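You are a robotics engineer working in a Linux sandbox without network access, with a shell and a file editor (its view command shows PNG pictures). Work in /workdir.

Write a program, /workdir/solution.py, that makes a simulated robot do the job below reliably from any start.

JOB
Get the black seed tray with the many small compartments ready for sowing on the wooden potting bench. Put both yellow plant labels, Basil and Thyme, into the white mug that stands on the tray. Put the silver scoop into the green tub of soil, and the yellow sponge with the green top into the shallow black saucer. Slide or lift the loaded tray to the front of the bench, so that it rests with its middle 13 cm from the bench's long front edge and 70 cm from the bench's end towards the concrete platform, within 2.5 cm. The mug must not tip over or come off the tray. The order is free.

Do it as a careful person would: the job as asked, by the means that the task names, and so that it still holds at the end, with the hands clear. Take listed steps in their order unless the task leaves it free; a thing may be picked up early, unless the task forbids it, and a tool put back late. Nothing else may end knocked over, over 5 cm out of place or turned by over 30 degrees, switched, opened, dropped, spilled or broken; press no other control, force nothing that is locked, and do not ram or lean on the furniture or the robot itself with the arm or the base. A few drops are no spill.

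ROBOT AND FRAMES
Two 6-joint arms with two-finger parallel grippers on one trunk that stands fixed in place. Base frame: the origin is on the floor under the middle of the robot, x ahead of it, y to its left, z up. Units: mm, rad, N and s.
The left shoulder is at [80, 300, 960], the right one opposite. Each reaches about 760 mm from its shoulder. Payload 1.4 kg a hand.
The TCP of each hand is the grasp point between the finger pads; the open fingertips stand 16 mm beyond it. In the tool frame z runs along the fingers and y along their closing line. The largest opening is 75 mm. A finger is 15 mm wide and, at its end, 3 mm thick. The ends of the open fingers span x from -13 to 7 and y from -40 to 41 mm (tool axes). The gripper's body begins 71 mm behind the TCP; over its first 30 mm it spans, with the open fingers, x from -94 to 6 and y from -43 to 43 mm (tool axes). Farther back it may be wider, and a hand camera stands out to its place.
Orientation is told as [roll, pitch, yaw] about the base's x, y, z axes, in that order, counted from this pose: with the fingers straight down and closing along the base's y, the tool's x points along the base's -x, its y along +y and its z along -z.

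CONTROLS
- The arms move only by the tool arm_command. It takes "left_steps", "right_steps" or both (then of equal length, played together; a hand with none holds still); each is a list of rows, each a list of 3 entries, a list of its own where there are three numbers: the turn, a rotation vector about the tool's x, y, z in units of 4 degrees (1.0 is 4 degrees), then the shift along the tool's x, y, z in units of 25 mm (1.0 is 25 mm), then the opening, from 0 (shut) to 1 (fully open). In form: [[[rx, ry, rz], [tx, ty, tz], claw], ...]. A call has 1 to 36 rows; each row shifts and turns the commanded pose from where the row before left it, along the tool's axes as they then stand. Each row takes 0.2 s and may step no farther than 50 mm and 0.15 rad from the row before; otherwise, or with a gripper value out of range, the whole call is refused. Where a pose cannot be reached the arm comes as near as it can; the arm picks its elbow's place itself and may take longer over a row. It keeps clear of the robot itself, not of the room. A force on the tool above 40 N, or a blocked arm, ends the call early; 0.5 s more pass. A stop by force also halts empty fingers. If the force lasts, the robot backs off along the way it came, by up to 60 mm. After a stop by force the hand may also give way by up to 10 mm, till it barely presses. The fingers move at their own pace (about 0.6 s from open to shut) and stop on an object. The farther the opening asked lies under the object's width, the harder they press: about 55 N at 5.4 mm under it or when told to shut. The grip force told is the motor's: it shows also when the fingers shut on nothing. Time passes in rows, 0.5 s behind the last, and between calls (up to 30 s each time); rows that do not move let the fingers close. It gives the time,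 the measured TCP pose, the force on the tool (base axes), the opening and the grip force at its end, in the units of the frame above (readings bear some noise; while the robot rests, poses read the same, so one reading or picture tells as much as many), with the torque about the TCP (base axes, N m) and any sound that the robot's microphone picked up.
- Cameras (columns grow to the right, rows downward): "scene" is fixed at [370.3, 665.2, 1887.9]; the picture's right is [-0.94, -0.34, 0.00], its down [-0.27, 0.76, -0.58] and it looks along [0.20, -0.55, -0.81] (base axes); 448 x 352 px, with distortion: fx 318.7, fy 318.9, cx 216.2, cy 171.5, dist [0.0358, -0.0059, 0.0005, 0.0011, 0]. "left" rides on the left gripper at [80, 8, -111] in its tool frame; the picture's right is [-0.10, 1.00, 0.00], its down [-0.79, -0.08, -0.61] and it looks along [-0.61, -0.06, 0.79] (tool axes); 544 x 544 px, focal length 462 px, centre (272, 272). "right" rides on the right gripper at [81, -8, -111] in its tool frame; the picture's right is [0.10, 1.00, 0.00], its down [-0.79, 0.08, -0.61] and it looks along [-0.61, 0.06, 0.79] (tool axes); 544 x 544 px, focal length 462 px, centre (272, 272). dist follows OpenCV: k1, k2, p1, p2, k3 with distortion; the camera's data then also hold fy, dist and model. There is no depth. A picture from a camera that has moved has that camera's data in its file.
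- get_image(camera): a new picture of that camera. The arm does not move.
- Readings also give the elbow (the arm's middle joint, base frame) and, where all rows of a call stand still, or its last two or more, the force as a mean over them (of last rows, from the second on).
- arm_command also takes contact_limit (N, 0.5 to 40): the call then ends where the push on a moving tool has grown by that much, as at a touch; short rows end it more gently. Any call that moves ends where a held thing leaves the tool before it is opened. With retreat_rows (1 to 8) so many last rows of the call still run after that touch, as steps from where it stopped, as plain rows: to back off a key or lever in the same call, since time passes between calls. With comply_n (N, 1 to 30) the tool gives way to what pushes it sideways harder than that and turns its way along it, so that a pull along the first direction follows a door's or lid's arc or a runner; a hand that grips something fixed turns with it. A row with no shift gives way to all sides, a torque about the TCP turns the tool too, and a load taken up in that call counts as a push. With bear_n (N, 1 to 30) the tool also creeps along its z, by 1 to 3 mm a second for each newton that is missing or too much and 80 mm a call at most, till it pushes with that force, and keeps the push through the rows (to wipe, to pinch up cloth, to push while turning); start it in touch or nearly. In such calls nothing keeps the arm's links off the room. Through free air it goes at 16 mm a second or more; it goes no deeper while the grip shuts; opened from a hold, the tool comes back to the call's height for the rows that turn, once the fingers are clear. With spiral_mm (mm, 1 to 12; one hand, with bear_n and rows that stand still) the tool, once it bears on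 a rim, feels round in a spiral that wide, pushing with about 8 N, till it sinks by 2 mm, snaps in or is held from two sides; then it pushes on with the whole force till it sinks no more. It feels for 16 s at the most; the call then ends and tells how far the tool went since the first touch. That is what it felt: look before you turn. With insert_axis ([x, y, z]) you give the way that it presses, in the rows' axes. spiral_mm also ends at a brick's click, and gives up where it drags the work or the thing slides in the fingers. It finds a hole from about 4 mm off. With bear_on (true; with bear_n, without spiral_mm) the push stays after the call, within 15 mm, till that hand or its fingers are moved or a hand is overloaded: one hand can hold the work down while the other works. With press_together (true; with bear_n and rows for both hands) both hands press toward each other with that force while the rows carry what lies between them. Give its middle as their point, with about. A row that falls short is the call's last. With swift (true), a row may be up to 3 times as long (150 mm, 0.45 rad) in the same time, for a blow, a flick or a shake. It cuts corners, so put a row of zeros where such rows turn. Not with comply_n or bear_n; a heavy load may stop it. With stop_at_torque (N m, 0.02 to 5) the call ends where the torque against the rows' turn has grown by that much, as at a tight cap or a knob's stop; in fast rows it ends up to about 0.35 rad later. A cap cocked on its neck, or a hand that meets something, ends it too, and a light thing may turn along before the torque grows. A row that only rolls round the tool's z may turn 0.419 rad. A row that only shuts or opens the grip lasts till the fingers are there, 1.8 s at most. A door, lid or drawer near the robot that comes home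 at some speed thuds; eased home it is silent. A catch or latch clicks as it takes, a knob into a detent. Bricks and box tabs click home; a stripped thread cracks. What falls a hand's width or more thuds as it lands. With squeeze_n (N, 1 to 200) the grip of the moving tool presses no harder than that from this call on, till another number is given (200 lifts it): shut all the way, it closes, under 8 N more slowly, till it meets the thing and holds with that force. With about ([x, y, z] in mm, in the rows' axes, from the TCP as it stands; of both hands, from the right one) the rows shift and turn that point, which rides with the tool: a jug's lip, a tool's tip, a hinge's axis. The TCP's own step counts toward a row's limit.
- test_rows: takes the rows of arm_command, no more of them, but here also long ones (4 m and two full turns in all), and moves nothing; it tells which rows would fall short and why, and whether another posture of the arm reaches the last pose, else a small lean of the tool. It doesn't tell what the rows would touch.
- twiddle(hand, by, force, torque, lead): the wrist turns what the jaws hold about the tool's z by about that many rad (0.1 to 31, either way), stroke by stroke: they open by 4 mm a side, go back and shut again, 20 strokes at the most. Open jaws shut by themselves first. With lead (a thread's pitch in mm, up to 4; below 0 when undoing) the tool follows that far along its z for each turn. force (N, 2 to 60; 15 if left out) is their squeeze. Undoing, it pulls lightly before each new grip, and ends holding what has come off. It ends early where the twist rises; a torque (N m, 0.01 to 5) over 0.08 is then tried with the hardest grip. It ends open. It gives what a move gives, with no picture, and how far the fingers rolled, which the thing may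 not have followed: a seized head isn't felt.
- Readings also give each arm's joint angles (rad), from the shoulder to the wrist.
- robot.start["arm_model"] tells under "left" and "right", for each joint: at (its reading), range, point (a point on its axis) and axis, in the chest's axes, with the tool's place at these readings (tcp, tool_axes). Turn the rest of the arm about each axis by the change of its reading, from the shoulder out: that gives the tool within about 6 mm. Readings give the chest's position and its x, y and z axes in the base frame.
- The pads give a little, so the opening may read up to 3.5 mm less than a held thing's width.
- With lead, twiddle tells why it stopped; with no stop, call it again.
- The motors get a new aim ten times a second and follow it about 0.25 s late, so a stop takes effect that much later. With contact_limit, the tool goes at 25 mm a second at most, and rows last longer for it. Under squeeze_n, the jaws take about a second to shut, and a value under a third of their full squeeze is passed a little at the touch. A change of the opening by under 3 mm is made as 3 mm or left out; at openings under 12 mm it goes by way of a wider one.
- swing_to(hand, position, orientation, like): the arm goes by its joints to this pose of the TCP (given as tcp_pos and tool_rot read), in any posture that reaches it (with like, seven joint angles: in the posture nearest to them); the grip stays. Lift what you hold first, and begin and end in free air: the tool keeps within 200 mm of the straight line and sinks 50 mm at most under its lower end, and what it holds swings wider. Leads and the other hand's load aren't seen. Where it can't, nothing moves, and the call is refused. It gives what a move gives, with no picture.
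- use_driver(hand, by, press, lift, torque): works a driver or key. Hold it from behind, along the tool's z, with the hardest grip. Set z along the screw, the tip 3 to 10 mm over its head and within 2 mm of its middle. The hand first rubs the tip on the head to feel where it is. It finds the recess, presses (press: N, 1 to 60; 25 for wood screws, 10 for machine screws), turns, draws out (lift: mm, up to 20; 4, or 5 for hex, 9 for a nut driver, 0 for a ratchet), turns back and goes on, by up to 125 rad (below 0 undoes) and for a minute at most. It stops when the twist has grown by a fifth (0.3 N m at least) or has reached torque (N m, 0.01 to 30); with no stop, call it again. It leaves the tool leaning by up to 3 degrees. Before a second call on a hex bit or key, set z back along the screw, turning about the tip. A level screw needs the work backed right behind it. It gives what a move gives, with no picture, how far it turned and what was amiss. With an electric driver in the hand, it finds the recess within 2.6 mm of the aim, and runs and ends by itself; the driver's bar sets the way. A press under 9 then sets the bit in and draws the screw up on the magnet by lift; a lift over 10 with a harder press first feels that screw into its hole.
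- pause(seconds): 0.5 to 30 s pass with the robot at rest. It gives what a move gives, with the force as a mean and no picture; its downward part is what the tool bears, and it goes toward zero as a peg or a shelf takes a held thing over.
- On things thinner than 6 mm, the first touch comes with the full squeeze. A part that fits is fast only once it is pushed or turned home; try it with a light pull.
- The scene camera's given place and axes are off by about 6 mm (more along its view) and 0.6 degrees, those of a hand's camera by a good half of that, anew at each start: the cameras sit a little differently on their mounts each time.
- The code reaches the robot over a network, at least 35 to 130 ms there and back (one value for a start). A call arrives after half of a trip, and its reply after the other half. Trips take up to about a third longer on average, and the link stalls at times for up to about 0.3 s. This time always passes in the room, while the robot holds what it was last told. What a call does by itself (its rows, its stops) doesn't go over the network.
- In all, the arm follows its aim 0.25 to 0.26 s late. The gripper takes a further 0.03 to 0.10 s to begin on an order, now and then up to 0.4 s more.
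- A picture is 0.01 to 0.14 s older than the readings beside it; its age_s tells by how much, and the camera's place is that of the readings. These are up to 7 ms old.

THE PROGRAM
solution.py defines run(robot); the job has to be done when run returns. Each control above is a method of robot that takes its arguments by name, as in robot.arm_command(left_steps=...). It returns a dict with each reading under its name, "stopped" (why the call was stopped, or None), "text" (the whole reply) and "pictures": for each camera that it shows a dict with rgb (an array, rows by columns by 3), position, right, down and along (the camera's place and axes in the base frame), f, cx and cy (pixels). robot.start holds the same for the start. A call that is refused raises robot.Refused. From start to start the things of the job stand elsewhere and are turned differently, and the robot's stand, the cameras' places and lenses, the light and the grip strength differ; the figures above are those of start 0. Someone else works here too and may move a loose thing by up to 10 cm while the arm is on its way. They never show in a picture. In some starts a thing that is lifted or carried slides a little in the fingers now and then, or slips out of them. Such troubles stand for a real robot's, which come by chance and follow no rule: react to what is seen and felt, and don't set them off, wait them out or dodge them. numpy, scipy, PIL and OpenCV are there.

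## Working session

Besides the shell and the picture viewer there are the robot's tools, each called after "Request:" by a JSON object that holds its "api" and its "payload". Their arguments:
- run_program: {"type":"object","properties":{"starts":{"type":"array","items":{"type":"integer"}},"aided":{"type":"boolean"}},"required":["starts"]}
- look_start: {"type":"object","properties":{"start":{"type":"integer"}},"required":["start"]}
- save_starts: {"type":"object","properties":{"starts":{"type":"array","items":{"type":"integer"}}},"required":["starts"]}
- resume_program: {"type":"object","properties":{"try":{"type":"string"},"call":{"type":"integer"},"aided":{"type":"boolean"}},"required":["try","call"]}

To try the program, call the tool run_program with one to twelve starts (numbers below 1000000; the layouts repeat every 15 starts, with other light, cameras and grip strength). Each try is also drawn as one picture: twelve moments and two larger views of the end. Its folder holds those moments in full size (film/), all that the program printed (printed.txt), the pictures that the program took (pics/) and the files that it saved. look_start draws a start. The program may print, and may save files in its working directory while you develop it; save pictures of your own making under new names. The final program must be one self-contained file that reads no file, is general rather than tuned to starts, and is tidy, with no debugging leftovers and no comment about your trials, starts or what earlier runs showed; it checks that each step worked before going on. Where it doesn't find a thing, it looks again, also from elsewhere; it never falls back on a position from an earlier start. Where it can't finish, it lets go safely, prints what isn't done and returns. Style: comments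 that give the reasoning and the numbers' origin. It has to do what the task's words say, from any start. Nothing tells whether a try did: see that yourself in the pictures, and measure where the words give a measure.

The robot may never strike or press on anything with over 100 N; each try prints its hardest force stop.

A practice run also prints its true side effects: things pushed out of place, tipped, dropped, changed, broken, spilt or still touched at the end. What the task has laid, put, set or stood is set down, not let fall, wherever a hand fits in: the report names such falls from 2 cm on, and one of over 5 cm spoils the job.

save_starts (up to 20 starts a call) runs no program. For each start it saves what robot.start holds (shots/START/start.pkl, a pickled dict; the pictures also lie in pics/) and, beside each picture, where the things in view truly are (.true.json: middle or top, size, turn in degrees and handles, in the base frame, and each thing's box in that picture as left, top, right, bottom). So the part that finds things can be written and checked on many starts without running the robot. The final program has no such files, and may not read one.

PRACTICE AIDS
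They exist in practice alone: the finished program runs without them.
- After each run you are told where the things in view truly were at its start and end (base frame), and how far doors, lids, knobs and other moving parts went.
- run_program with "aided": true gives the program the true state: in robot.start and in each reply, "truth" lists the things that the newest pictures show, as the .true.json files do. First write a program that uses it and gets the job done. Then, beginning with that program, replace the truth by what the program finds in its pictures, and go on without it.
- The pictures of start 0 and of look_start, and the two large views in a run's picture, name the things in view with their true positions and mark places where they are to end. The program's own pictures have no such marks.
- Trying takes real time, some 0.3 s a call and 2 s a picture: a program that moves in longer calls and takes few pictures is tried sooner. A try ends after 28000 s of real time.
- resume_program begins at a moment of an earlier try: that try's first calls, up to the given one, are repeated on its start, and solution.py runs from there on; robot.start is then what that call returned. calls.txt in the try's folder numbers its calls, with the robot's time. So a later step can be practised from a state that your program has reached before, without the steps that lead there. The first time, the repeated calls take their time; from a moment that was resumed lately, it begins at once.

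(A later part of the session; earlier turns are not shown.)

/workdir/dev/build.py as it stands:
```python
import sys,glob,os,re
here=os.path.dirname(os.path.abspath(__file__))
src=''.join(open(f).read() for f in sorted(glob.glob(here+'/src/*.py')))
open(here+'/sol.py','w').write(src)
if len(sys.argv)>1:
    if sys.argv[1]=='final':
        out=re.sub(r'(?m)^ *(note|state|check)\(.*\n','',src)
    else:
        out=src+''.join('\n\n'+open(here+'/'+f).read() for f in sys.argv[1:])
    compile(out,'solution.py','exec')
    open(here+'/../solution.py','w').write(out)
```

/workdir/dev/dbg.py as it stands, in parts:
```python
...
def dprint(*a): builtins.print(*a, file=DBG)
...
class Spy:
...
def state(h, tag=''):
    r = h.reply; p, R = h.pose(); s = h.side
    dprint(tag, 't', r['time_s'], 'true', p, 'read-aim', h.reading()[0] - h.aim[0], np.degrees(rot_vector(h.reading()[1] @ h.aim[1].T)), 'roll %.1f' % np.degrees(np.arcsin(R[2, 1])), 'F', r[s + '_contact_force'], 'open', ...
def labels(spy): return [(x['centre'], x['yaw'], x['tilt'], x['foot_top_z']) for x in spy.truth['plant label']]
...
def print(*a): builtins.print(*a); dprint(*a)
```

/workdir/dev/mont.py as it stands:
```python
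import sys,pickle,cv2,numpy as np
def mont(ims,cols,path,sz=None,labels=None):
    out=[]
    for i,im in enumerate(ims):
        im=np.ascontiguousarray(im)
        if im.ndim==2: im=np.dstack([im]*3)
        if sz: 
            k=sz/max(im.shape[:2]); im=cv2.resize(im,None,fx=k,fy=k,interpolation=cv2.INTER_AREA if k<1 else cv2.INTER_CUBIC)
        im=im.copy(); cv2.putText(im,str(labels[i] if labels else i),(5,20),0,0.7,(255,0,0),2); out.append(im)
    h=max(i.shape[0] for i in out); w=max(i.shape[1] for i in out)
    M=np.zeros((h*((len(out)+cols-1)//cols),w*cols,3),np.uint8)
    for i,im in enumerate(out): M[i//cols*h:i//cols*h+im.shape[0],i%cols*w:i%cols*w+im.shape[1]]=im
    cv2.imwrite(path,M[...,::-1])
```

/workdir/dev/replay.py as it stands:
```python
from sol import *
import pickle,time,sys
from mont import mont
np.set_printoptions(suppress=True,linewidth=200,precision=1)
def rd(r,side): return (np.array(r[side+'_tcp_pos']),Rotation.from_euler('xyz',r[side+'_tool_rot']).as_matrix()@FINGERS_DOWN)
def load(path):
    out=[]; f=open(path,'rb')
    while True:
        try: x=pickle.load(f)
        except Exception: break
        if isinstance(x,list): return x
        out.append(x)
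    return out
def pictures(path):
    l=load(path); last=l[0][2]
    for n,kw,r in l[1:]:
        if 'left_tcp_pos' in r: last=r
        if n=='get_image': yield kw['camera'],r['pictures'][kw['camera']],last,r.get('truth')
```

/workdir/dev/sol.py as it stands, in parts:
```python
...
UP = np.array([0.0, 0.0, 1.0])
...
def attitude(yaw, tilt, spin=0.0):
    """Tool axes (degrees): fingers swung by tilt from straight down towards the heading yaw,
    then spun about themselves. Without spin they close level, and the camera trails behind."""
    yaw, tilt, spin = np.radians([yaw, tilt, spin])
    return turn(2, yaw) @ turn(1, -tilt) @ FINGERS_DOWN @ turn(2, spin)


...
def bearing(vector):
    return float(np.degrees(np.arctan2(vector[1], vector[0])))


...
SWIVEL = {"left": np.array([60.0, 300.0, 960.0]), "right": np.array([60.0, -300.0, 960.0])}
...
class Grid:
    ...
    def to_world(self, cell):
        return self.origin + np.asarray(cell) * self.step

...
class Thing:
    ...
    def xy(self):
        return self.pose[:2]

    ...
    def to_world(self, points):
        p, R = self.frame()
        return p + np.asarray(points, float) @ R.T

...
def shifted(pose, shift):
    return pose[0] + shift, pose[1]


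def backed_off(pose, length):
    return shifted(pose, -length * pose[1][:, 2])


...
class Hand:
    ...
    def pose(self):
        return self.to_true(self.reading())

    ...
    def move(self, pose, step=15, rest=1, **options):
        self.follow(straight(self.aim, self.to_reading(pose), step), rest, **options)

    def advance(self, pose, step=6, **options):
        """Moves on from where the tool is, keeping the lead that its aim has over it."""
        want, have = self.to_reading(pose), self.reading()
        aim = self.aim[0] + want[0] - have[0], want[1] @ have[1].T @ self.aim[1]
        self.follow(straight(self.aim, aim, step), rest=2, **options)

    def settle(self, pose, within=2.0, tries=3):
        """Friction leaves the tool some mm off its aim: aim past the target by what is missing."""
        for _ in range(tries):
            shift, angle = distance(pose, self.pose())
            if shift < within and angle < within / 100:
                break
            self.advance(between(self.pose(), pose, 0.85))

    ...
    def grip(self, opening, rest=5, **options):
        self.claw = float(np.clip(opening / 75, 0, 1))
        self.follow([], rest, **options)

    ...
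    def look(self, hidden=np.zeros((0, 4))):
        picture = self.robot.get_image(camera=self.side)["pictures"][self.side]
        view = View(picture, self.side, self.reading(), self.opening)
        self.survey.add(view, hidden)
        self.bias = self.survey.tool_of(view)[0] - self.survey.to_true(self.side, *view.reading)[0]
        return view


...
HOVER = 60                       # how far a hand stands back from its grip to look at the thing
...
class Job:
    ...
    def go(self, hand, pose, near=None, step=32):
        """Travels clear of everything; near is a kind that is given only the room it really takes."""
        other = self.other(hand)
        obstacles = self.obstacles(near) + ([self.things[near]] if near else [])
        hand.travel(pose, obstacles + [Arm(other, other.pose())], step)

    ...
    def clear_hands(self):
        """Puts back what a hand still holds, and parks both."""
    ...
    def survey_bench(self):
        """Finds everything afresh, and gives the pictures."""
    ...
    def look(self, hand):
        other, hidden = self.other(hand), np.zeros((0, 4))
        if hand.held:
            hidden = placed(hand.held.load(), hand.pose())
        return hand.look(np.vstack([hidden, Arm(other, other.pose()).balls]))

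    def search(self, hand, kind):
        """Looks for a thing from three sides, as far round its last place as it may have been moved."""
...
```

```bash
cd /workdir/dev; for s in 45 46 47 53 54 55; do echo == $s; grep -E "DROP|^sponge|^labels|confirm sponge|drag|Looking|plan right sponge|^scoop" ../runs/019_start$s/debug.txt | cut -c1-120 | head -32; done > o1.txt; head -c 9000 o1.txt; ls ../runs/019_start45/film | head -20
```

```text
== 45
sponge [ 617.3 -175.7   60. ] 0.98
scoop [490.3 392.   90.5] 0.42
labels [array([ 489.6, -238.1,   96.5]), array([ 504.9, -169.1,   90. ])] 0.96
plan right sponge [ 0.  0. 21.] [-40.   0.  -0.]
confirm sponge [ 0.2 -0.5  0.8] 0.9 0.93 True
confirm sponge [-0.2  0.5 -0.5] 0.74 0.75 True
DROP sponge 0.82 [ 643.8 -349.1  948.9] [-0. -0.  1.]
Looking again, as dropped on purpose.
sponge [ 666.8 -368.9    3.2] 0.52
scoop [489.5 393.3  90.5] 0.46
labels [array([ 489.9, -237.9,   96.8]), array([ 505.4, -169. ,   90. ])] 0.97
DROP label 0.21 [ 516.  -149.7  968.4] [ 0.1 -0.2  1. ]
Looking again, as dropped on purpose.
sponge [ 662.6 -365.4  180. ] 0.48
scoop [488.8 393.   91.2] 0.39
labels [array([ 488.7, -237.6,   96.6]), array([ 512.7, -152. ,   82.8])] 0.97
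DROP scoop 0.77 [ 618.2  457.3 1049.5] [ 0.4 -0.2  0.9]
Looking again, as dropped on purpose.
sponge [ 666.1 -370.7  184. ] 0.5
labels [array([ 490.4, -237.9,   96.8]), array([ 514.9, -152.3,   83.1])] 0.97
plan right sponge [24. -0. 26.] [-55.  10. 170.]
confirm sponge [11.8  3.  -1. ] 0.3 0.31 True
sponge [ 663.1 -366.1    4. ] 0.35
Looking again, as the sponge is not where it was.
sponge [ 664.6 -362.9  183. ] 0.5
labels [array([ 489.9, -238.1,   96.9]), array([ 513.9, -152.9,   83.1])] 0.97
drag sponge [-20.8 118.2   0. ] 40.0
confirm sponge [ 5.  -3.8 -1.8] 0.1 0.17 True
sponge [ 663.9 -362.4  179.5] 0.39
Looking again, as the sponge is not where it was.
sponge [ 664.3 -369.9    5. ] 0.52
labels [array([ 674.9, -370.1,  184. ])] 0.0
== 46
sponge [665.1 -93.4  30.5] 0.81
scoop [525.5 389.   90. ] 0.44
labels [array([ 546.8, -231.1,   71. ]), array([ 560. , -166.3,   90. ])] 0.97
plan right sponge [-24.  -0.  21.] [-50.   0.  -0.]
confirm sponge [ 1.1  0.  -0.5] 0.87 0.86 True
confirm sponge [ 0.9 -0.5 -0.5] 0.82 0.81 True
DROP sponge 0.76 [ 714.7 -325.7  926.4] [-0.  0.  1.]
Looking again, as dropped on purpose.
sponge None 0.0
sponge [ 721.6 -318.4   12.8] 0.69
scoop [524.3 389.8  90.2] 0.46
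labels [array([ 547.6, -230.8,   71.2]), array([ 560.7, -166.1,   90. ])] 0.98
DROP label 0.25 [ 578.8 -185.5  973. ] [ 0.1 -0.2  1. ]
Looking again, as dropped on purpose.
sponge None 0.0
sponge [ 720.8 -318.9  188.5] 0.7
scoop [524.  389.6  90. ] 0.38
labels [array([ 559.6, -166.3,   90.1]), array([ 574.8, -197.1,   59.8])] 0.98
DROP scoop 0.87 [ 650.2  441.  1070. ] [ 0.4 -0.2  0.9]
Looking again, as dropped on purpose.
sponge None 0.0
sponge [ 718.8 -318.2  192. ] 0.71
labels [array([ 560.2, -167.4,   90. ]), array([ 575.6, -197.6,   59.5])] 0.97
drag sponge [ 6.9 39.4  0. ] 55.0
confirm sponge [2. 4. 4.] 0.23 0.4 True
sponge [ 716.9 -320.1   12. ] 0.68
plan right sponge [-24.  -0.  26.] [-55. -10. -10.]
confirm sponge [17.6 12.  10. ] 0.32 0.49 True
sponge [ 717.  -320.3    7.8] 0.69
drag sponge [-6.9 39.4  0. ] 50.0
confirm sponge [ 2.   3.4 -4.4] 0.24 0.32 True
sponge [ 720.  -321.2    8. ] 0.64
== 47
sponge [ 673.8 -161.6   34.2] 0.97
scoop [486.5 409.8  94. ] 0.4
labels [array([ 523.1, -228.8,   90.2]), array([ 512.6, -169.3,   89.8])] 0.97
plan right sponge [ 0.  0. 21.] [-50.   0.  -0.]
confirm sponge [ 1.  -0.1  0.5] 0.84 0.84 True
confirm sponge [ 1.2 -1.   0.2] 0.76 0.8 True
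DROP sponge 0.74 [ 650.2 -296.1  944.7] [ 0. -0.  1.]
Looking again, as dropped on purpose.
sponge [ 659.6 -315.1  161. ] 0.54
scoop [484.6 409.1  95. ] 0.45
labels [array([ 523.1, -228.4,   90.4]), array([ 512.9, -168.8,   89.8])] 0.97
DROP label 0.69 [ 614.7   -5.9 1072.6] [ 0.8 -0.2  0.5]
Looking again, as dropped on purpose.
sponge [ 659.4 -314.3  164. ] 0.53
scoop [484.8 410.9  95.5] 0.4
labels [array([ 523. , -228.4,   90.5]), array([ 618.3, -117.6,   98.8])] 0.94
scoop [527.1 346.4  94.5] 0.43
DROP scoop 0.79 [ 638.2  430.7 1056.9] [ 0.3 -0.2  0.9]
Looking again, as dropped on purpose.
sponge [ 657.3 -316.6  163. ] 0.51
labels [array([ 524.3, -229.3,   90.5]), array([ 620.1, -118.8,   98.5])] 0.95
plan right sponge [-0.  0. 26.] [-55.  10. 180.]
confirm sponge [10.  -2.2  9.8] 0.3 0.32 True
sponge [ 657.9 -316.   165. ] 0.47
plan right sponge [-0.  0. 26.] [-55.  10. 180.]
confirm sponge [11.  -3.5  6. ] 0.28 0.32 True
sponge [ 658.  -315.5  165.5] 0.47
plan right sponge [-0.  0. 26.] [-55.  10. 180.]
confirm sponge [10.  -3.9  6.6] 0.28 0.32 True
sponge [ 657.8 -315.4  165.5] 0.47
plan right sponge [-0.  0. 26.] [-55.  10. 180.]
confirm sponge [13.1 -2.5  9.5] 0.28 0.31 True
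== 53
sponge [ 653.5 -194.5    0.5] 0.97
scoop [493.8 395.2  91.2] 0.48
labels [array([ 525.1, -225.7,   90.5]), array([ 513.8, -166.2,   89.5])] 0.96
plan right sponge [ 0.  0. 21.] [-40.   0.  -0.]
confirm sponge [0.6 0.4 0. ] 0.94 0.94 True
confirm sponge [ 0.1 -1.2  0.2] 0.77 0.8 True
DROP sponge 0.73 [ 641.9 -295.5  958.1] [0. 0. 1.]
Looking again, as dropped on purpose.
sponge [ 650.5 -310.1    1. ] 0.51
scoop [493.  396.1  92. ] 0.41
labels [array([ 524.8, -225.8,   90.8]), array([ 513.7, -166.3,   89.9])] 0.97
DROP label 0.78 [ 620.6   11.5 1090.3] [ 0.9 -0.1  0.4]
Looking again, as dropped on purpose.
sponge [ 648.1 -309.1    5. ] 0.54
scoop [490.8 395.4  92. ] 0.38
labels [array([ 524.2, -224.9,   90.8])] 0.97
DROP scoop 0.24 [514.  410.4 974.6] [ 0.1 -0.   1. ]
Looking again, as dropped on purpose.
sponge [ 649.  -310.8    0.2] 0.47
scoop [530.5 418.   70. ] 0.53
labels [array([ 526.1, -226. ,   90.8])] 0.98
drag sponge [-91.9  77.1   0. ] 40.0
confirm sponge [ 7.2 -0.4  1.4] 0.17 0.22 True
sponge [ 646.9 -308.9   -1.2] 0.36
Looking again, as the sponge is not where it was.
sponge [ 650.5 -309.3   -4. ] 0.5
scoop [530.5 417.2  70. ] 0.52
labels [array([ 526.2, -225.8,   90.6])] 0.97
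Looking again, as the right arm was stopped: stopped in row 7 (right hand): the held thing left the tool; the commanded 
sponge [ 649.8 -310.5    6. ] 0.54
scoop [530.8 418.5  70. ] 0.53
labels [array([ 661.8, -305.7,  192. ])] 0.0
== 54
sponge [ 702.2 -121.   169. ] 0.86
scoop [550.9 381.5  89.2] 0.57
labels [array([ 539.5, -230.7,   73.2]), array([ 560. , -177.7,   93.5])] 0.95
plan right sponge [24. -0. 21.] [-50.   0. 180.]
confirm sponge [ 1.1 -0.2  0. ] 0.91 0.9 True
confirm sponge [1.1 0.5 0. ] 0.88 0.88 True
DROP sponge 0.53 [ 700.4 -244.3  967.5] [-0. -0.  1.]
Looking again, as dropped on purpose.
sponge [ 685.2 -247.   171. ] 0.89
scoop [550.4 381.   89. ] 0.57
labels [array([ 539.6, -231.2,   73. ]), array([ 559.7, -178.3,   92.8])] 0.96
DROP label 0.2 [ 581.4 -135.   979.8] [ 0.2 -0.2  1. ]
Looking again, as dropped on purpose.
sponge [ 682.9 -246.7  172. ] 0.88
scoop [549.4 381.3  89. ] 0.56
labels [array([ 537.8, -231.3,   73.1]), array([ 574.8, -137.2,   78.2])] 0.97
DROP scoop 0.38 [ 589.   387.3 1004.5] [ 0.2 -0.2  1. ]
Looking again, as dropped on purpose.
sponge [ 686.2 -247.2  170.8] 0.89
scoop [602.9 405.   81.5] 0.51
labels [array([ 540. , -232. ,   73.2]), array([ 577.5, -137.3,   78.5])] 0.95
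plan right sponge [24. -0. 26.] [-40.  10. 170.]
confirm sponge [0.8 0.8 0.1] 0.91 0.92 True
confirm sponge [ 0.6  0.6 -1.5] 0.87 0.91 True
sponge [ 671.7 -359.   190. ] 0.53
labels [array([ 678.8, -353.2,  198. ])] 0.0
sponge [ 670.7 -359.    12.2] 0.54
labels [array([ 679.7, -354.2,  198. ])] 0.0
== 55
sponge [ 634.8 -153.4    0.2] 0.97
scoop [483.8 439.3  92. ] 0.44
labels [array([ 505.4, -182.4,   89.8]), array([ 495.1, -121.9,   89. ])] 0.98
plan right sponge [ 0.  0. 21.] [-40.   0.  -0.]
confirm sponge [ 0.5 -0.2 -0.1] 0.91 0.9 True
confirm sponge [ 0.8 -0.2 -0.2] 0.81 0.82 True
DROP sponge 0.85 [ 617.5 -280.5  932.1] [-0. -0.  1.]
Looking again, as dropped on purpose.
sponge [ 618.2 -284.6    0. ] 0.56
scoop [484.2 438.6  92. ] 0.43
labels [array([ 505. , -182.9,   89.8]), array([ 494.5, -122.6,   88.5])] 0.98
DROP label 0.9 [ 609.6   67.7 1112.3] [ 0.9 -0.1  0.4]
Looking again, as dropped on purpose.
sponge [ 618.8 -284.2    2. ] 0.56
scoop [484.8 437.8  91. ] 0.41
labels [array([ 505.1, -182.5,   89.8]), array([ 627.1, -279.9,  188. ])] 0.0
labels [array([ 505.1, -182.5,   89.8])] 0.98
DROP scoop 0.17 [492.4 442.6 965.1] [ 0.1 -0.   1. ]
Looking again, as dropped on purpose.
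sponge [ 618.3 -282.9   -1. ] 0.57
scoop [511.8 452.3  74.5] 0.49
labels [array([ 505.1, -182.4,   89.9]), array([ 631.1, -291.9,  168. ])] 0.0
labels [array([ 505.1, -182.4,   89.9])] 0.98
Looking again, as the label was not found.
sponge [ 618.  -283.7    0. ] 0.54
scoop [511.3 453.3  75. ] 0.49
labels [array([ 631.1, -290.9,  168. ])] 0.0
Looking again, as the label was not found.
sponge [ 618.5 -282.4    1. ] 0.57
labels [array([ 631.1, -289.9,  168. ])] 0.0
Looking again, as the label was not found.
sponge [ 619.5 -283.9  181.8] 0.55
00_0s.png
01_37s.png
02_85s.png
03_130s.png
04_185s.png
05_281s.png
06_394s.png
07_571s.png
08_806s.png
09_948s.png
10_1113s.png
11_1301s.png
```

```bash
cd /workdir/dev; python3 - <<'E'
from replay import *
import glob,cv2
ims=[]
for s in (45,46,47,53,54,55):
    f=sorted(glob.glob(f'../runs/019_start{s}/film/*.png'))[-1]; im=cv2.imread(f)[...,::-1]; h,w=im.shape[:2]
    ims.append(cv2.resize(im[int(h*.12):int(h*.8),int(w*.25):int(w*.85)],(544,544),interpolation=cv2.INTER_CUBIC))
mont(ims,3,'a.png',520,labels=[45,46,47,53,54,55])
E
sed -n '/plan right label/,$p' ../runs/019_start53/debug.txt | grep -vE "^filled|^corner|^tub|^brush|^saucer" | cut -c1-200 | sed -n 14,60p
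```

```text
labels [array([ 524.2, -224.9,   90.8])] 0.97
survey at 416.9 in_mug 1 [([638.0, 42.0, 1011.0], -69.0, 0, [1010.0, 1012.0]), ([520.0, -230.0, 881.0], 0.0, 0, [880.0, 882.0])]
plan left scoop [74.2  1.9 28.7] [-20.9 -39.5  -7. ]
confirm handle 0.6
touch t 454.2 true [489.8 471.2 915. ] read-aim [ 1.9 -0.4  4.7] [ 0.6 -0.2 -0.6] roll -40.0 F [1.1, 0.2, 2.1] open 45.8 0.0 None []
down t 455.6 true [487.7 470.2 909.9] read-aim [2.8 0.1 5. ] [ 0.5 -0.4 -0.3] roll -39.8 F [0.0, 0.1, 2.0] open 45.8 0.2 None []
confirm handle 0.41
shut t 458.4 true [488.3 471.6 910.3] read-aim [2.9 0.3 4.7] [ 0.6 -0.5 -0.4] roll -39.9 F [-0.1, 0.6, 2.4] open 21.3 52.9 None []
DROP scoop 0.24 [514.  410.4 974.6] [ 0.1 -0.   1. ]
Looking again, as dropped on purpose.
tray [648.5  86.7   6.6] 0.72
mug [632.9  42.    0. ] 0.31
sponge [ 649.  -310.8    0.2] 0.47
scoop [530.5 418.   70. ] 0.53
labels [array([ 526.1, -226. ,   90.8])] 0.98
survey at 581.1 in_mug 1 [([638.0, 42.0, 1011.0], -69.0, 0, [1010.0, 1012.0]), ([520.0, -230.0, 881.0], 0.0, 0, [880.0, 882.0])]
drag sponge [-91.9  77.1   0. ] 40.0
confirm sponge [ 7.2 -0.4  1.4] 0.17 0.22 True
sponge [ 646.9 -308.9   -1.2] 0.36
Looking again, as the sponge is not where it was.
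tray [648.8  87.1   6.5] 0.73
mug [633.1  41.3   0. ] 0.29
sponge [ 650.5 -309.3   -4. ] 0.5
scoop [530.5 417.2  70. ] 0.52
labels [array([ 526.2, -225.8,   90.6])] 0.97
survey at 714.4 in_mug 1 [([638.0, 42.0, 1011.0], -69.0, 0, [1010.0, 1012.0]), ([520.0, -230.0, 881.0], 0.0, 0, [880.0, 882.0])]
plan right label [35.  17.2 16.5] [-15.   0. -90.]
confirm label [ 0.   0.1 -0.1] 0.98 0.98 True
touch t 748.9 true [ 510.8 -190.3  895.3] read-aim [ 0.  -0.2  7.7] [-0.1 -0.4  0.4] roll 0.2 F [3.2, -0.1, 4.8] open 47.9 0.0 None []
down t 748.9 true [ 510.8 -190.3  895.3] read-aim [ 0.  -0.2  7.7] [-0.1 -0.4  0.4] roll 0.2 F [3.2, -0.1, 4.8] open 47.9 0.0 None []
confirm label [ 0.1 -0.1  0. ] 0.97 0.97 True
shut t 752.2 true [ 511.3 -188.3  895.7] read-aim [0.6 0.7 7.4] [ 0.3 -0.8  0.3] roll 0.4 F [-1.4, 0.2, 4.0] open 35.3 11.8 None []
hold 35.3 [0.  0.5 0. ] 0.91 0.92
hold 35.3 [0.  0.  1.5] 0.95 0.95
confirm mug [0.3 0.7 0. ] 0.19 0.19 True
above t 767.9 true [ 614.3   49.7 1116. ] read-aim [-3.3 -3.1 -3.2] [-0.5  0.3  0.4] roll 75.0 F [-3.9, -3.1, -1.8] open 35.3 12.1 None []
  above truth [(array([  9.,   7., 131.]), 0, [1010.0, 1012.0]), (array([ -4.,  -2., 205.]), 74, [1034.0, 1136.0])] believed [ -4.1  -2.8 197.9]
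Looking again, as the right arm was stopped: stopped in row 7 (right hand): the held thing left the tool; the commanded pose is now the measured one.
tray [648.7  87.2   6.8] 0.71
mug [632.5  41.7   0. ] 0.24
sponge [ 649.8 -310.5    6. ] 0.54
scoop [530.8 418.5  70. ] 0.53
labels [array([ 661.8, -305.7,  192. ])] 0.0
survey at 893.8 in_mug 2 [([644.0, 45.0, 1011.0], -69.0, 1, [1008.0, 1013.0]), ([620.0, 37.0, 1012.0], -74.0, 1, [1009.0, 1014.0])]
plan left scoop [74.2  1.9 28.7] [-20.9 -39.5  -7. ]
confirm handle 0.58
touch t 927.3 true [556.5 491.  913.7] read-aim [-3.7  3.7  4.5] [ 0.6 -0.1 -0.3] roll -39.7 F [-0.2, 0.5, 1.8] open 45.8 0.1 None []
```

View /workdir/dev/a.png

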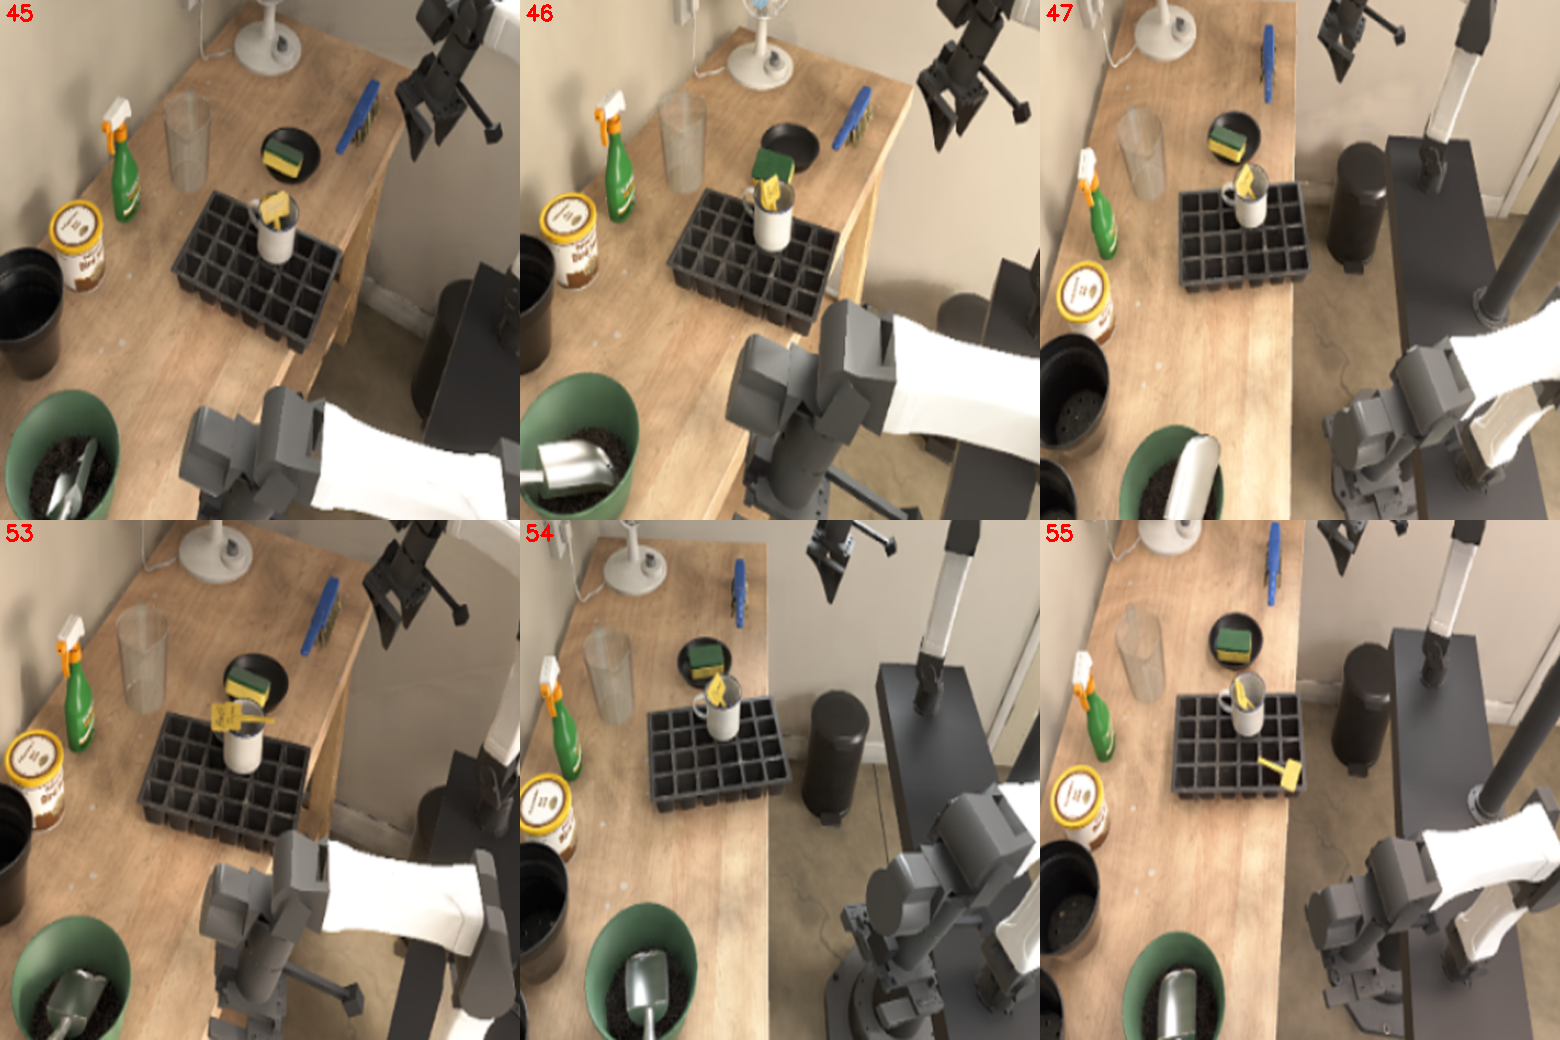

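```bash
cd /workdir/dev; grep -E "label|Looking|dragged|pressed|survey at" ../runs/019_start47/debug.txt | cut -c1-190 | sed -n 12,75p; echo; grep -E "label|Looking|dragged|pressed|survey at" ../runs/019_start46/debug.txt | cut -c1-170 | tail -26
```

```text
survey at 422.7 in_mug 0 [([616.0, -120.0, 881.0], 8.0, 0, [880.0, 882.0]), ([520.0, -230.0, 881.0], 0.0, 0, [880.0, 882.0])]
Looking again, as dropped on purpose.
labels [array([ 524.3, -229.3,   90.5]), array([ 620.1, -118.8,   98.5])] 0.95
survey at 655.6 in_mug 0 [([616.0, -120.0, 881.0], 8.0, 0, [880.0, 882.0]), ([520.0, -230.0, 881.0], 0.0, 0, [880.0, 882.0])]
Looking again, as the sponge could not be gripped.
labels [array([ 524. , -228.3,   90.6]), array([ 619.6, -117.4,   98.5])] 0.96
survey at 861.0 in_mug 0 [([616.0, -120.0, 881.0], 8.0, 0, [880.0, 882.0]), ([520.0, -230.0, 881.0], 0.0, 0, [880.0, 882.0])]
plan right label [35.  17.2 16.5] [-15.   0. -90.]
confirm label [ 0.   0.  -0.4] 0.96 0.97 True
confirm label [0. 0. 0.] 0.96 0.97 True
drag label [-20.  -34.6   0. ] 50.0
confirm label [ 0.2 -0.1 -0.1] 0.94 0.95 True
pressed t 958.9 true [612.4 -91.2 895. ] read-aim [-0.1  3.2  7.8] [ 0.2 -1.1  0.4] roll -0.1 F [0.4, 0.7, 2.3] open 0.0 41.0 None []
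dragged t 961.3 true [ 599.3 -120.3  893.2] read-aim [6.9 8.7 6.1] [ 0.8 -2.5  0.7] roll -0.0 F [6.3, 3.8, 0.7] open 0.0 40.7 None []
labels [array([ 619.5, -117.2,   98.8])] 0.95
drag label [-20.  -34.6   0. ] 50.0
confirm label [ 0.4 -0.4 -0.1] 0.93 0.93 True
pressed t 1005.3 true [611.1 -90.8 895.9] read-aim [ 2.1 -0.5 11. ] [ 0.4 -1.7  0.6] roll 0.0 F [-0.1, -1.0, 3.9] open 0.0 0.1 None []
dragged t 1007.7 true [ 598.  -116.5  893.6] read-aim [9.2 8.4 8.7] [ 1.2 -3.1  0.8] roll 0.2 F [5.0, 2.5, 0.8] open 0.0 0.1 None []
labels [array([ 619.4, -117.5,   98.8])] 0.96
drag label [-20.  -34.6   0. ] 50.0
confirm label [ 0.1  0.  -0.5] 0.93 0.94 True
pressed t 1049.0 true [612.1 -90.7 895.7] read-aim [ 1.6 -0.7  8.6] [ 0.3 -1.4  0.5] roll -0.1 F [-0.1, -0.3, 3.9] open 0.0 0.2 None []
dragged t 1051.4 true [ 599.6 -116.   893.4] read-aim [9.3 8.5 6.3] [ 1.3 -2.8  0.9] roll 0.2 F [5.1, 2.4, 1.5] open 0.0 0.1 None []
labels [array([ 619.8, -117.5,   98.4])] 0.96
Looking again, as no grip takes the label into the mug.
labels [array([ 619. , -117.2,   98.9])] 0.96
survey at 1175.2 in_mug 1 [([616.0, -120.0, 881.0], 8.0, 0, [880.0, 882.0]), ([627.0, 35.0, 976.0], -118.0, 52, [933.0, 1020.0])]
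Looking again, as the sponge could not be gripped.
labels [array([ 620.7, -118.2,   98.5])] 0.97
survey at 1375.6 in_mug 1 [([616.0, -120.0, 881.0], 8.0, 0, [880.0, 882.0]), ([627.0, 35.0, 976.0], -118.0, 52, [933.0, 1020.0])]
drag label [-20.  -34.6   0. ] 50.0
confirm label [ 0.  -0.5 -0.4] 0.94 0.95 True
pressed t 1401.7 true [613.7 -91.7 894.7] read-aim [-0.4  1.1  5.8] [-0.2 -1.1  0.8] roll -0.2 F [1.9, 1.3, 3.6] open 0.0 0.1 None []
dragged t 1404.1 true [ 599.7 -118.9  893. ] read-aim [5.7 8.5 4.2] [ 1.  -2.3  1. ] roll 0.4 F [5.7, 3.5, 0.3] open 0.0 0.1 None []
labels [array([ 620.9, -118.4,   98.2])] 0.96
drag label [-20.  -34.6   0. ] 50.0
confirm label [-0.1  0.1 -0.1] 0.94 0.95 True
pressed t 1444.7 true [613.6 -91.4 895.6] read-aim [-0.2  0.5  6.2] [-0.  -1.   1.1] roll -0.1 F [1.1, -0.4, 3.2] open 0.0 2.6 None []
dragged t 1447.1 true [ 600.3 -117.6  893.5] read-aim [6.6 8.9 4.1] [ 0.7 -2.4  1.2] roll 0.1 F [4.2, 1.8, 0.7] open 0.0 2.7 None []
labels [array([ 620.8, -118.2,   98.2])] 0.96
drag label [-20.  -34.6   0. ] 50.0
confirm label [ 0.  -0.5  0.2] 0.94 0.94 True
pressed t 1488.3 true [614.  -91.7 895.4] read-aim [-1.5  2.8  6.6] [ 0.1 -1.3  1.4] roll -0.0 F [0.2, 0.1, 1.8] open 0.0 41.0 None []
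dragged t 1490.7 true [ 599.9 -121.   893.4] read-aim [4.6 8.1 4.5] [ 0.7 -2.4  1.2] roll 0.2 F [5.5, 3.1, 0.2] open 0.0 39.8 None []
labels [array([ 621. , -118.3,   98.4])] 0.96
Looking again, as no grip takes the label into the mug.
labels [array([ 619.3, -118.8,   98.8])] 0.96
survey at 1613.0 in_mug 1 [([617.0, -121.0, 881.0], 8.0, 0, [880.0, 882.0]), ([627.0, 35.0, 976.0], -118.0, 52, [933.0, 1020.0])]
Looking again, as the sponge could not be gripped.
labels [array([ 619. , -118.3,   98.4])] 0.95
survey at 1815.3 in_mug 1 [([617.0, -121.0, 881.0], 8.0, 0, [880.0, 882.0]), ([627.0, 35.0, 976.0], -118.0, 52, [933.0, 1020.0])]
drag label [-20.  -34.6   0. ] 50.0
confirm label [0.2 0.  0.2] 0.94 0.94 True
pressed t 1843.2 true [612.5 -92.2 895.4] read-aim [-1.9  5.2  7.7] [-0.3 -1.6  1.5] roll -0.1 F [0.5, 0.5, 3.4] open 0.0 0.0 None []
dragged t 1845.6 true [ 600.2 -121.4  893.4] read-aim [ 5.9 10.8  5.7] [ 0.7 -3.   1.5] roll 0.4 F [4.8, 3.0, 0.2] open 0.0 0.0 None []
labels [array([ 619.7, -118.1,   98.6])] 0.95
drag label [-20.  -34.6   0. ] 50.0
confirm label [ 0.  -0.2  0.1] 0.95 0.95 True
pressed t 1889.6 true [610.6 -92.2 895.8] read-aim [-2.9  4.5  7. ] [-0.3 -1.2  1. ] roll 0.0 F [-0.9, -0.3, 3.7] open 0.0 41.3 None []
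dragged t 1892.0 true [ 597.8 -119.9  893.6] read-aim [ 4.4 11.5  4.8] [ 0.9 -2.6  1.6] roll 0.7 F [4.7, 4.6, 0.6] open 0.0 40.6 None []
labels [array([ 619.8, -118.4,   98.6])] 0.96
drag label [-20.  -34.6   0. ] 50.0
confirm label [ 0.1 -0.1  0. ] 0.94 0.94 True

labels [array([ 560.2, -167.4,   90. ]), array([ 575.6, -197.6,   59.5])] 0.97
survey at 589.1 in_mug 0 [([559.0, -170.0, 881.0], 0.0, 0, [880.0, 882.0]), ([574.0, -201.0, 883.0], -31.0, 3, [880.0, 886.0])]
Looking again, as the sponge could not be gripped.
labels [array([ 559.7, -166.3,   90. ]), array([ 574.8, -197.1,   59.8])] 0.97
survey at 937.9 in_mug 0 [([559.0, -170.0, 881.0], 0.0, 0, [880.0, 882.0]), ([574.0, -201.0, 883.0], -31.0, 3, [880.0, 886.0])]
plan right label [35.  21.6 16.4] [-30.   0. -90.]
confirm label [ 0.8 -0.6  0.6] 0.97 0.97 True
confirm label [2.8 0.  2. ] 0.83 0.93 True
plan right label [35.  18.7 16.6] [-20.   0. -90.]
confirm label [ 3.6 -0.5 -0.1] 0.78 0.98 True
confirm label [ 0.   0.  -0.1] 0.93 0.93 True
Looking again, as the sponge could not be gripped.
labels [array([ 725.2, -312.1,  200.2])] 0.0
survey at 1338.0 in_mug 2 [([606.0, 51.0, 981.0], -97.0, 63, [928.0, 1034.0]), ([609.0, 46.0, 976.0], -64.0, 52, [934.0, 1019.0])]
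Looking again, as the sponge could not be gripped.
labels [array([ 720.8, -309.1,  348. ])] 0.71
survey at 1611.3 in_mug 1 [([606.0, 51.0, 981.0], -97.0, 63, [928.0, 1034.0]), ([609.0, 46.0, 976.0], -64.0, 52, [934.0, 1019.0])]
Looking again, as the label is out of reach.
labels [array([ 724.8, -318.1,  192. ])] 0.0
survey at 1713.7 in_mug 1 [([606.0, 51.0, 981.0], -97.0, 63, [928.0, 1034.0]), ([609.0, 46.0, 976.0], -64.0, 52, [934.0, 1019.0])]
Looking again, as the label was not found.
labels [array([ 724. , -313.1,  199. ])] 0.0
survey at 1816.3 in_mug 1 [([606.0, 51.0, 981.0], -97.0, 63, [928.0, 1034.0]), ([609.0, 46.0, 976.0], -64.0, 52, [934.0, 1019.0])]
labels [array([ 724.8, -311.1,  200. ])] 0.0
survey at 1985.9 in_mug 1 [([611.0, -122.0, 981.0], -94.0, 63, [928.0, 1034.0]), ([614.0, -127.0, 976.0], -62.0, 52, [934.0, 1019.0])]
Not done: the sponge is not in the saucer; the labels are not both known to be in the mug.
```

```bash
cd /workdir/dev; cat > exp.py <<'E'
def run(robot):
    spy = Spy(robot); job = Job(spy)
    job.clear_hands(); job.survey_bench()
    hand = job.right
    sign = 1
    for tilt, press, opening in ((30,10,0),(40,10,0),(45,10,0),(50,10,0),(50,20,0),(50,10,14),(40,10,14),(20,10,0)):
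        lab = sorted([job.things[Label], *job.under], key=lambda l: l.xy[1])[0]
        touch = lab.to_world((30,0,2)); R = attitude(bearing(touch - SWIVEL['right']), tilt)
        start = touch - R @ [6,0,15.5], R
        way = sign * np.array([0,-40.,0]); sign = -sign
        try:
            job.go(hand, backed_off(start, HOVER)); hand.look(); a = labels(spy)
            hand.grip(opening); hand.move(shifted(start, 12*UP)); hand.settle(shifted(start, 12*UP))
            hand.advance(shifted(start, -press*UP), step=4); state(hand,'pressed')
            hand.advance(shifted(hand.pose(), way), step=6); state(hand,'dragged')
            hand.move(shifted(start, way+40*UP), step=8); hand.grip(75); hand.look()
            dprint('RESULT', tilt, press, opening, way, a, labels(spy))
            job.search(hand, Label)
        except Failed as e: dprint('failed', e)
E
python3 build.py dbg.py exp.py
```

```text
(no output)
```

Request:
{"api": "run_program", "payload": {"starts": [48], "aided": true}}

```text
start 48: the program ran to its end; ended at 413 s after 190 calls; force stops 0; side effects: none; picture: runs/020_start48/film.png
truly, at the start (base frame, mm): plant label middle [510.0, -170.0, 882.0], turned 0.0 degrees; enamel mug middle [581.0, 59.0, 970.0], turned 0.0 degrees; plant label middle [491.0, -259.0, 881.0], turned -7.0 degrees; soil scoop middle [481.0, 447.0, 901.0], turned 88.0 degrees; green soil tub middle [667.0, 399.0, 926.0], turned -88.0 degrees; sponge middle [602.0, -130.0, 896.0]; black pot saucer middle [630.0, -350.0, 892.0], turned 0.0 degrees; seed tray middle [586.0, 104.0, 905.0], turned 6.0 degrees; potting bench top top [760.0, -130.0, 880.0], turned -90.0 degrees; hand brush middle [540.0, -550.0, 919.0], turned -88.0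 degrees; left potting bench drawer middle [680.0, 193.0, 741.0], slid to 0.0 (shut 0.0, open 385.0); right potting bench drawer middle [680.0, -452.0, 741.0], slid to -0.0 (shut 0.0, open 385.0)
truly, at the end (base frame, mm): plant label middle [514.0, -160.0, 881.0], turned 5.0 degrees; enamel mug middle [581.0, 59.0, 970.0], turned 0.0 degrees; plant label middle [494.0, -263.0, 881.0], turned -10.0 degrees; soil scoop middle [481.0, 447.0, 901.0], turned 88.0 degrees; green soil tub middle [667.0, 399.0, 926.0], turned -88.0 degrees; sponge middle [602.0, -130.0, 896.0]; black pot saucer middle [630.0, -350.0, 892.0], turned 0.0 degrees; seed tray middle [586.0, 104.0, 905.0], turned 6.0 degrees; potting bench top top [760.0, -130.0, 880.0], turned -90.0 degrees; hand brush middle [540.0, -550.0, 919.0], turned -88.0 degrees
truly, parts that move: left potting bench drawer slides from 0 (shut) to 385 (open) mm: 0 at the start, 0 to 0 on the way, 0 at the end; right potting bench drawer slides from 0 (shut) to 385 (open) mm: -0 at the start, -0 to -0 on the way, -0 at the end; desk fan speed dial turns from 0 (shut) to 120 (open) degrees: 0 at the start, 0 to 0 on the way, 0 at the end; desk fan vanes turns from 0 (shut) to 180 (open) degrees: 0 at the start, 0 to 0 on the way, 0 at the end
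```

```bash
cd /workdir/dev; grep -E "RESULT|failed|pressed|dragged" ../runs/020*/debug.txt | cut -c1-290 | sed 's/, \[88[0-9].0, 88[0-9].0\]//g'
```

```text
pressed t 123.6 true [ 496.  -229.6  896.7] read-aim [4.2 0.  8.6] [ 0.7 -1.  -0. ] roll 0.1 F [1.0, 0.0, 2.7] open 0.0 43.8 None []
dragged t 126.0 true [ 502.5 -263.4  896.7] read-aim [10.6  6.4  9. ] [ 1.  -2.4  0.6] roll 0.1 F [4.6, 1.4, 3.0] open 0.0 44.0 None []
RESULT 30 10 0 [  0. -40.   0.] [([510.0, -170.0, 882.0], 0.0, 1), ([491.0, -259.0, 881.0], -7.0, 0)] [([512.0, -170.0, 882.0], 2.0, 1), ([494.0, -289.0, 881.0], -6.0, 0)]
pressed t 161.1 true [ 494.9 -260.4  896.2] read-aim [3.  2.  7.1] [ 0.5 -1.3 -0.1] roll 0.1 F [-0.1, 0.8, 2.7] open 0.0 44.5 None []
dragged t 163.4 true [ 497.  -224.   896.1] read-aim [ 5.1 -1.6  7.1] [-0.1 -1.8 -0.2] roll -0.5 F [-3.7, -1.4, 1.2] open 0.0 44.5 None []
RESULT 40 10 0 [-0. 40. -0.] [([512.0, -170.0, 882.0], 2.0, 1), ([494.0, -289.0, 881.0], -6.0, 0)] [([511.0, -170.0, 882.0], 1.0, 1), ([496.0, -260.0, 881.0], -6.0, 0)]
pressed t 198.7 true [ 496.3 -230.8  895.9] read-aim [1.9 3.1 6.9] [ 0.6 -0.9  0.3] roll 0.1 F [0.5, 1.0, 2.5] open 0.0 44.4 None []
dragged t 201.1 true [ 499.4 -266.6  893.9] read-aim [5.  7.4 5. ] [ 1.1 -1.3  1. ] roll 0.6 F [2.1, 2.1, 1.7] open 0.0 44.5 None []
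RESULT 45 10 0 [  0. -40.   0.] [([511.0, -170.0, 882.0], 1.0, 1), ([496.0, -260.0, 881.0], -6.0, 0)] [([511.0, -170.0, 882.0], 1.0, 1), ([493.0, -260.0, 881.0], -9.0, 0)]
pressed t 236.6 true [ 493.3 -231.8  895.2] read-aim [1.8 1.8 6.2] [ 0.4 -0.9 -0.2] roll 0.1 F [0.2, 0.9, 1.6] open 0.0 42.9 None []
dragged t 239.0 true [ 491.7 -201.2  893.2] read-aim [ 0.2 -7.7  4.3] [-0.6 -1.  -0.9] roll -0.9 F [-4.4, -3.8, 1.3] open 0.0 42.8 None []
RESULT 50 10 0 [-0. 40. -0.] [([511.0, -170.0, 882.0], 1.0, 1), ([493.0, -260.0, 881.0], -9.0, 0)] [([511.0, -170.0, 882.0], 1.0, 1), ([493.0, -260.0, 881.0], -9.0, 0)]
pressed t 274.3 true [ 499.9 -231.1  894.2] read-aim [ 8.9  3.5 16.6] [ 1.1 -3.4 -0.1] roll 0.1 F [0.2, 0.6, 3.8] open 0.0 28.9 None []
dragged t 276.6 true [ 501.3 -259.9  892.6] read-aim [10.3 14.7 14.9] [ 2.1 -3.5  2.1] roll 1.0 F [1.5, 3.6, 1.9] open 0.0 30.1 None []
RESULT 50 20 0 [  0. -40.   0.] [([511.0, -170.0, 882.0], 1.0, 1), ([493.0, -260.0, 881.0], -9.0, 0)] [([511.0, -170.0, 882.0], 1.0, 1), ([490.0, -260.0, 881.0], -11.0, 0)]
pressed t 311.6 true [ 491.7 -232.   895.2] read-aim [1.4 1.7 5.9] [ 0.6 -1.   0. ] roll 0.1 F [-1.2, 1.0, 2.0] open 14.4 0.1 None []
dragged t 314.0 true [ 491.1 -196.9  893.6] read-aim [ 0.7 -3.4  4.2] [ 0.2 -1.1 -0.2] roll -0.4 F [-3.4, -2.9, 0.9] open 14.4 0.1 None []
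RESULT 50 10 14 [-0. 40. -0.] [([511.0, -170.0, 882.0], 1.0, 1), ([490.0, -260.0, 881.0], -11.0, 0)] [([511.0, -170.0, 882.0], 1.0, 1), ([490.0, -260.0, 881.0], -11.0, 0)]
pressed t 348.4 true [ 494.2 -231.9  896.5] read-aim [1.9 1.1 6.8] [ 0.7 -1.4  0. ] roll 0.1 F [-0.1, 1.3, 1.6] open 14.1 0.0 None []
dragged t 350.7 true [ 499.8 -268.   896.5] read-aim [7.4 5.1 7. ] [ 1.  -2.3  0.3] roll 0.2 F [1.5, 1.5, 2.3] open 14.1 0.3 None []
RESULT 40 10 14 [  0. -40.   0.] [([511.0, -170.0, 882.0], 1.0, 1), ([490.0, -260.0, 881.0], -11.0, 0)] [([513.0, -170.0, 881.0], 2.0, 0), ([492.0, -285.0, 881.0], -10.0, 0)]
pressed t 390.0 true [ 498.4 -257.4  897.3] read-aim [0.7 1.6 6.2] [ 0.3 -0.9  0. ] roll -0.0 F [-1.2, 1.3, 1.8] open 0.0 45.1 None []
dragged t 392.4 true [ 498.7 -221.   897.1] read-aim [ 1.  -2.   6.2] [ 0.2 -1.3 -0.2] roll -0.2 F [-5.8, -1.7, 0.9] open 0.0 44.8 None []
RESULT 20 10 0 [-0. 40. -0.] [([513.0, -170.0, 881.0], 2.0, 0), ([492.0, -285.0, 881.0], -10.0, 0)] [([514.0, -160.0, 881.0], 5.0, 0), ([494.0, -263.0, 881.0], -10.0, 0)]
```

```bash
cd /workdir/dev; cat > jumps.py <<'E'
from replay import *
import glob,sys
for f in sorted(sum((glob.glob('../runs/%s*/log.pkl'%a) for a in sys.argv[1:]),[])):
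    try: L=load(f)
    except Exception as e: print(f,'bad'); continue
    last={}; tcp={}; out=[]; t=0
    for i,(n,kw,r) in enumerate(L):
        prev=dict(tcp); t=r.get('time_s',t)
        for s in('left','right'):
            if s+'_tcp_pos' in r: tcp[s]=np.array(r[s+'_tcp_pos']),r[s+'_opening']
        T=r.get('truth'); T=T['things'] if isinstance(T,dict) else (T or [])
        d={}
        for x in T:
            if 'centre' in x: d.setdefault(x['name'],[]).append(np.array(x['centre']))
        for k,v in d.items():
            for c in v:
                if k in last and len(last[k])>=len(v):
                    o=min(last[k],key=lambda o:np.linalg.norm(o-c))
                    near=min(np.linalg.norm(p[0]-q) for p in list(tcp.values())+list(prev.values()) for q in(o,c))
                    shut=min(p[1] for p in list(tcp.values())+list(prev.values()))<70
                    if np.linalg.norm(o-c)>12 and not shut and abs(o[2]-c[2])<5 and c[2]<975: out.append((t,k,o,c,round(near)))
            if len(v)>=len(last.get(k,[])): last[k]=v
    print(f[8:19],out[:3]); del L
E
python3 jumps.py 012 013 014 015 016 018 2>&1 | cut -c1-300
```

```text
012_start17 []
012_start19 []
013_start17 []
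013_start19 []
013_start20 []
014_start30 []
014_start31 []
014_start32 []
014_start33 []
014_start34 []
015_start35 []
015_start38 []
015_start39 []
015_start40 []
015_start41 []
015_start42 []
015_start43 []
015_start44 [(508.2, 'soil scoop', array([497., 340., 901.]), array([505., 276., 901.]), 101)]
016_start35 []
016_start36 [(97.1, 'black plant pot', array([920., 390., 947.]), array([910., 200., 947.]), 431)]
016_start37 [(302.5, 'soil scoop', array([479., 242., 901.]), array([534., 278., 901.]), 77)]
016_start40 []
016_start41 []
016_start43 []
018_start48 []
018_start49 []
018_start50 []
018_start51 [(97.4, 'black plant pot', array([920., 390., 947.]), array([910., 200., 947.]), 431)]
018_start52 []
018_start56 []
```

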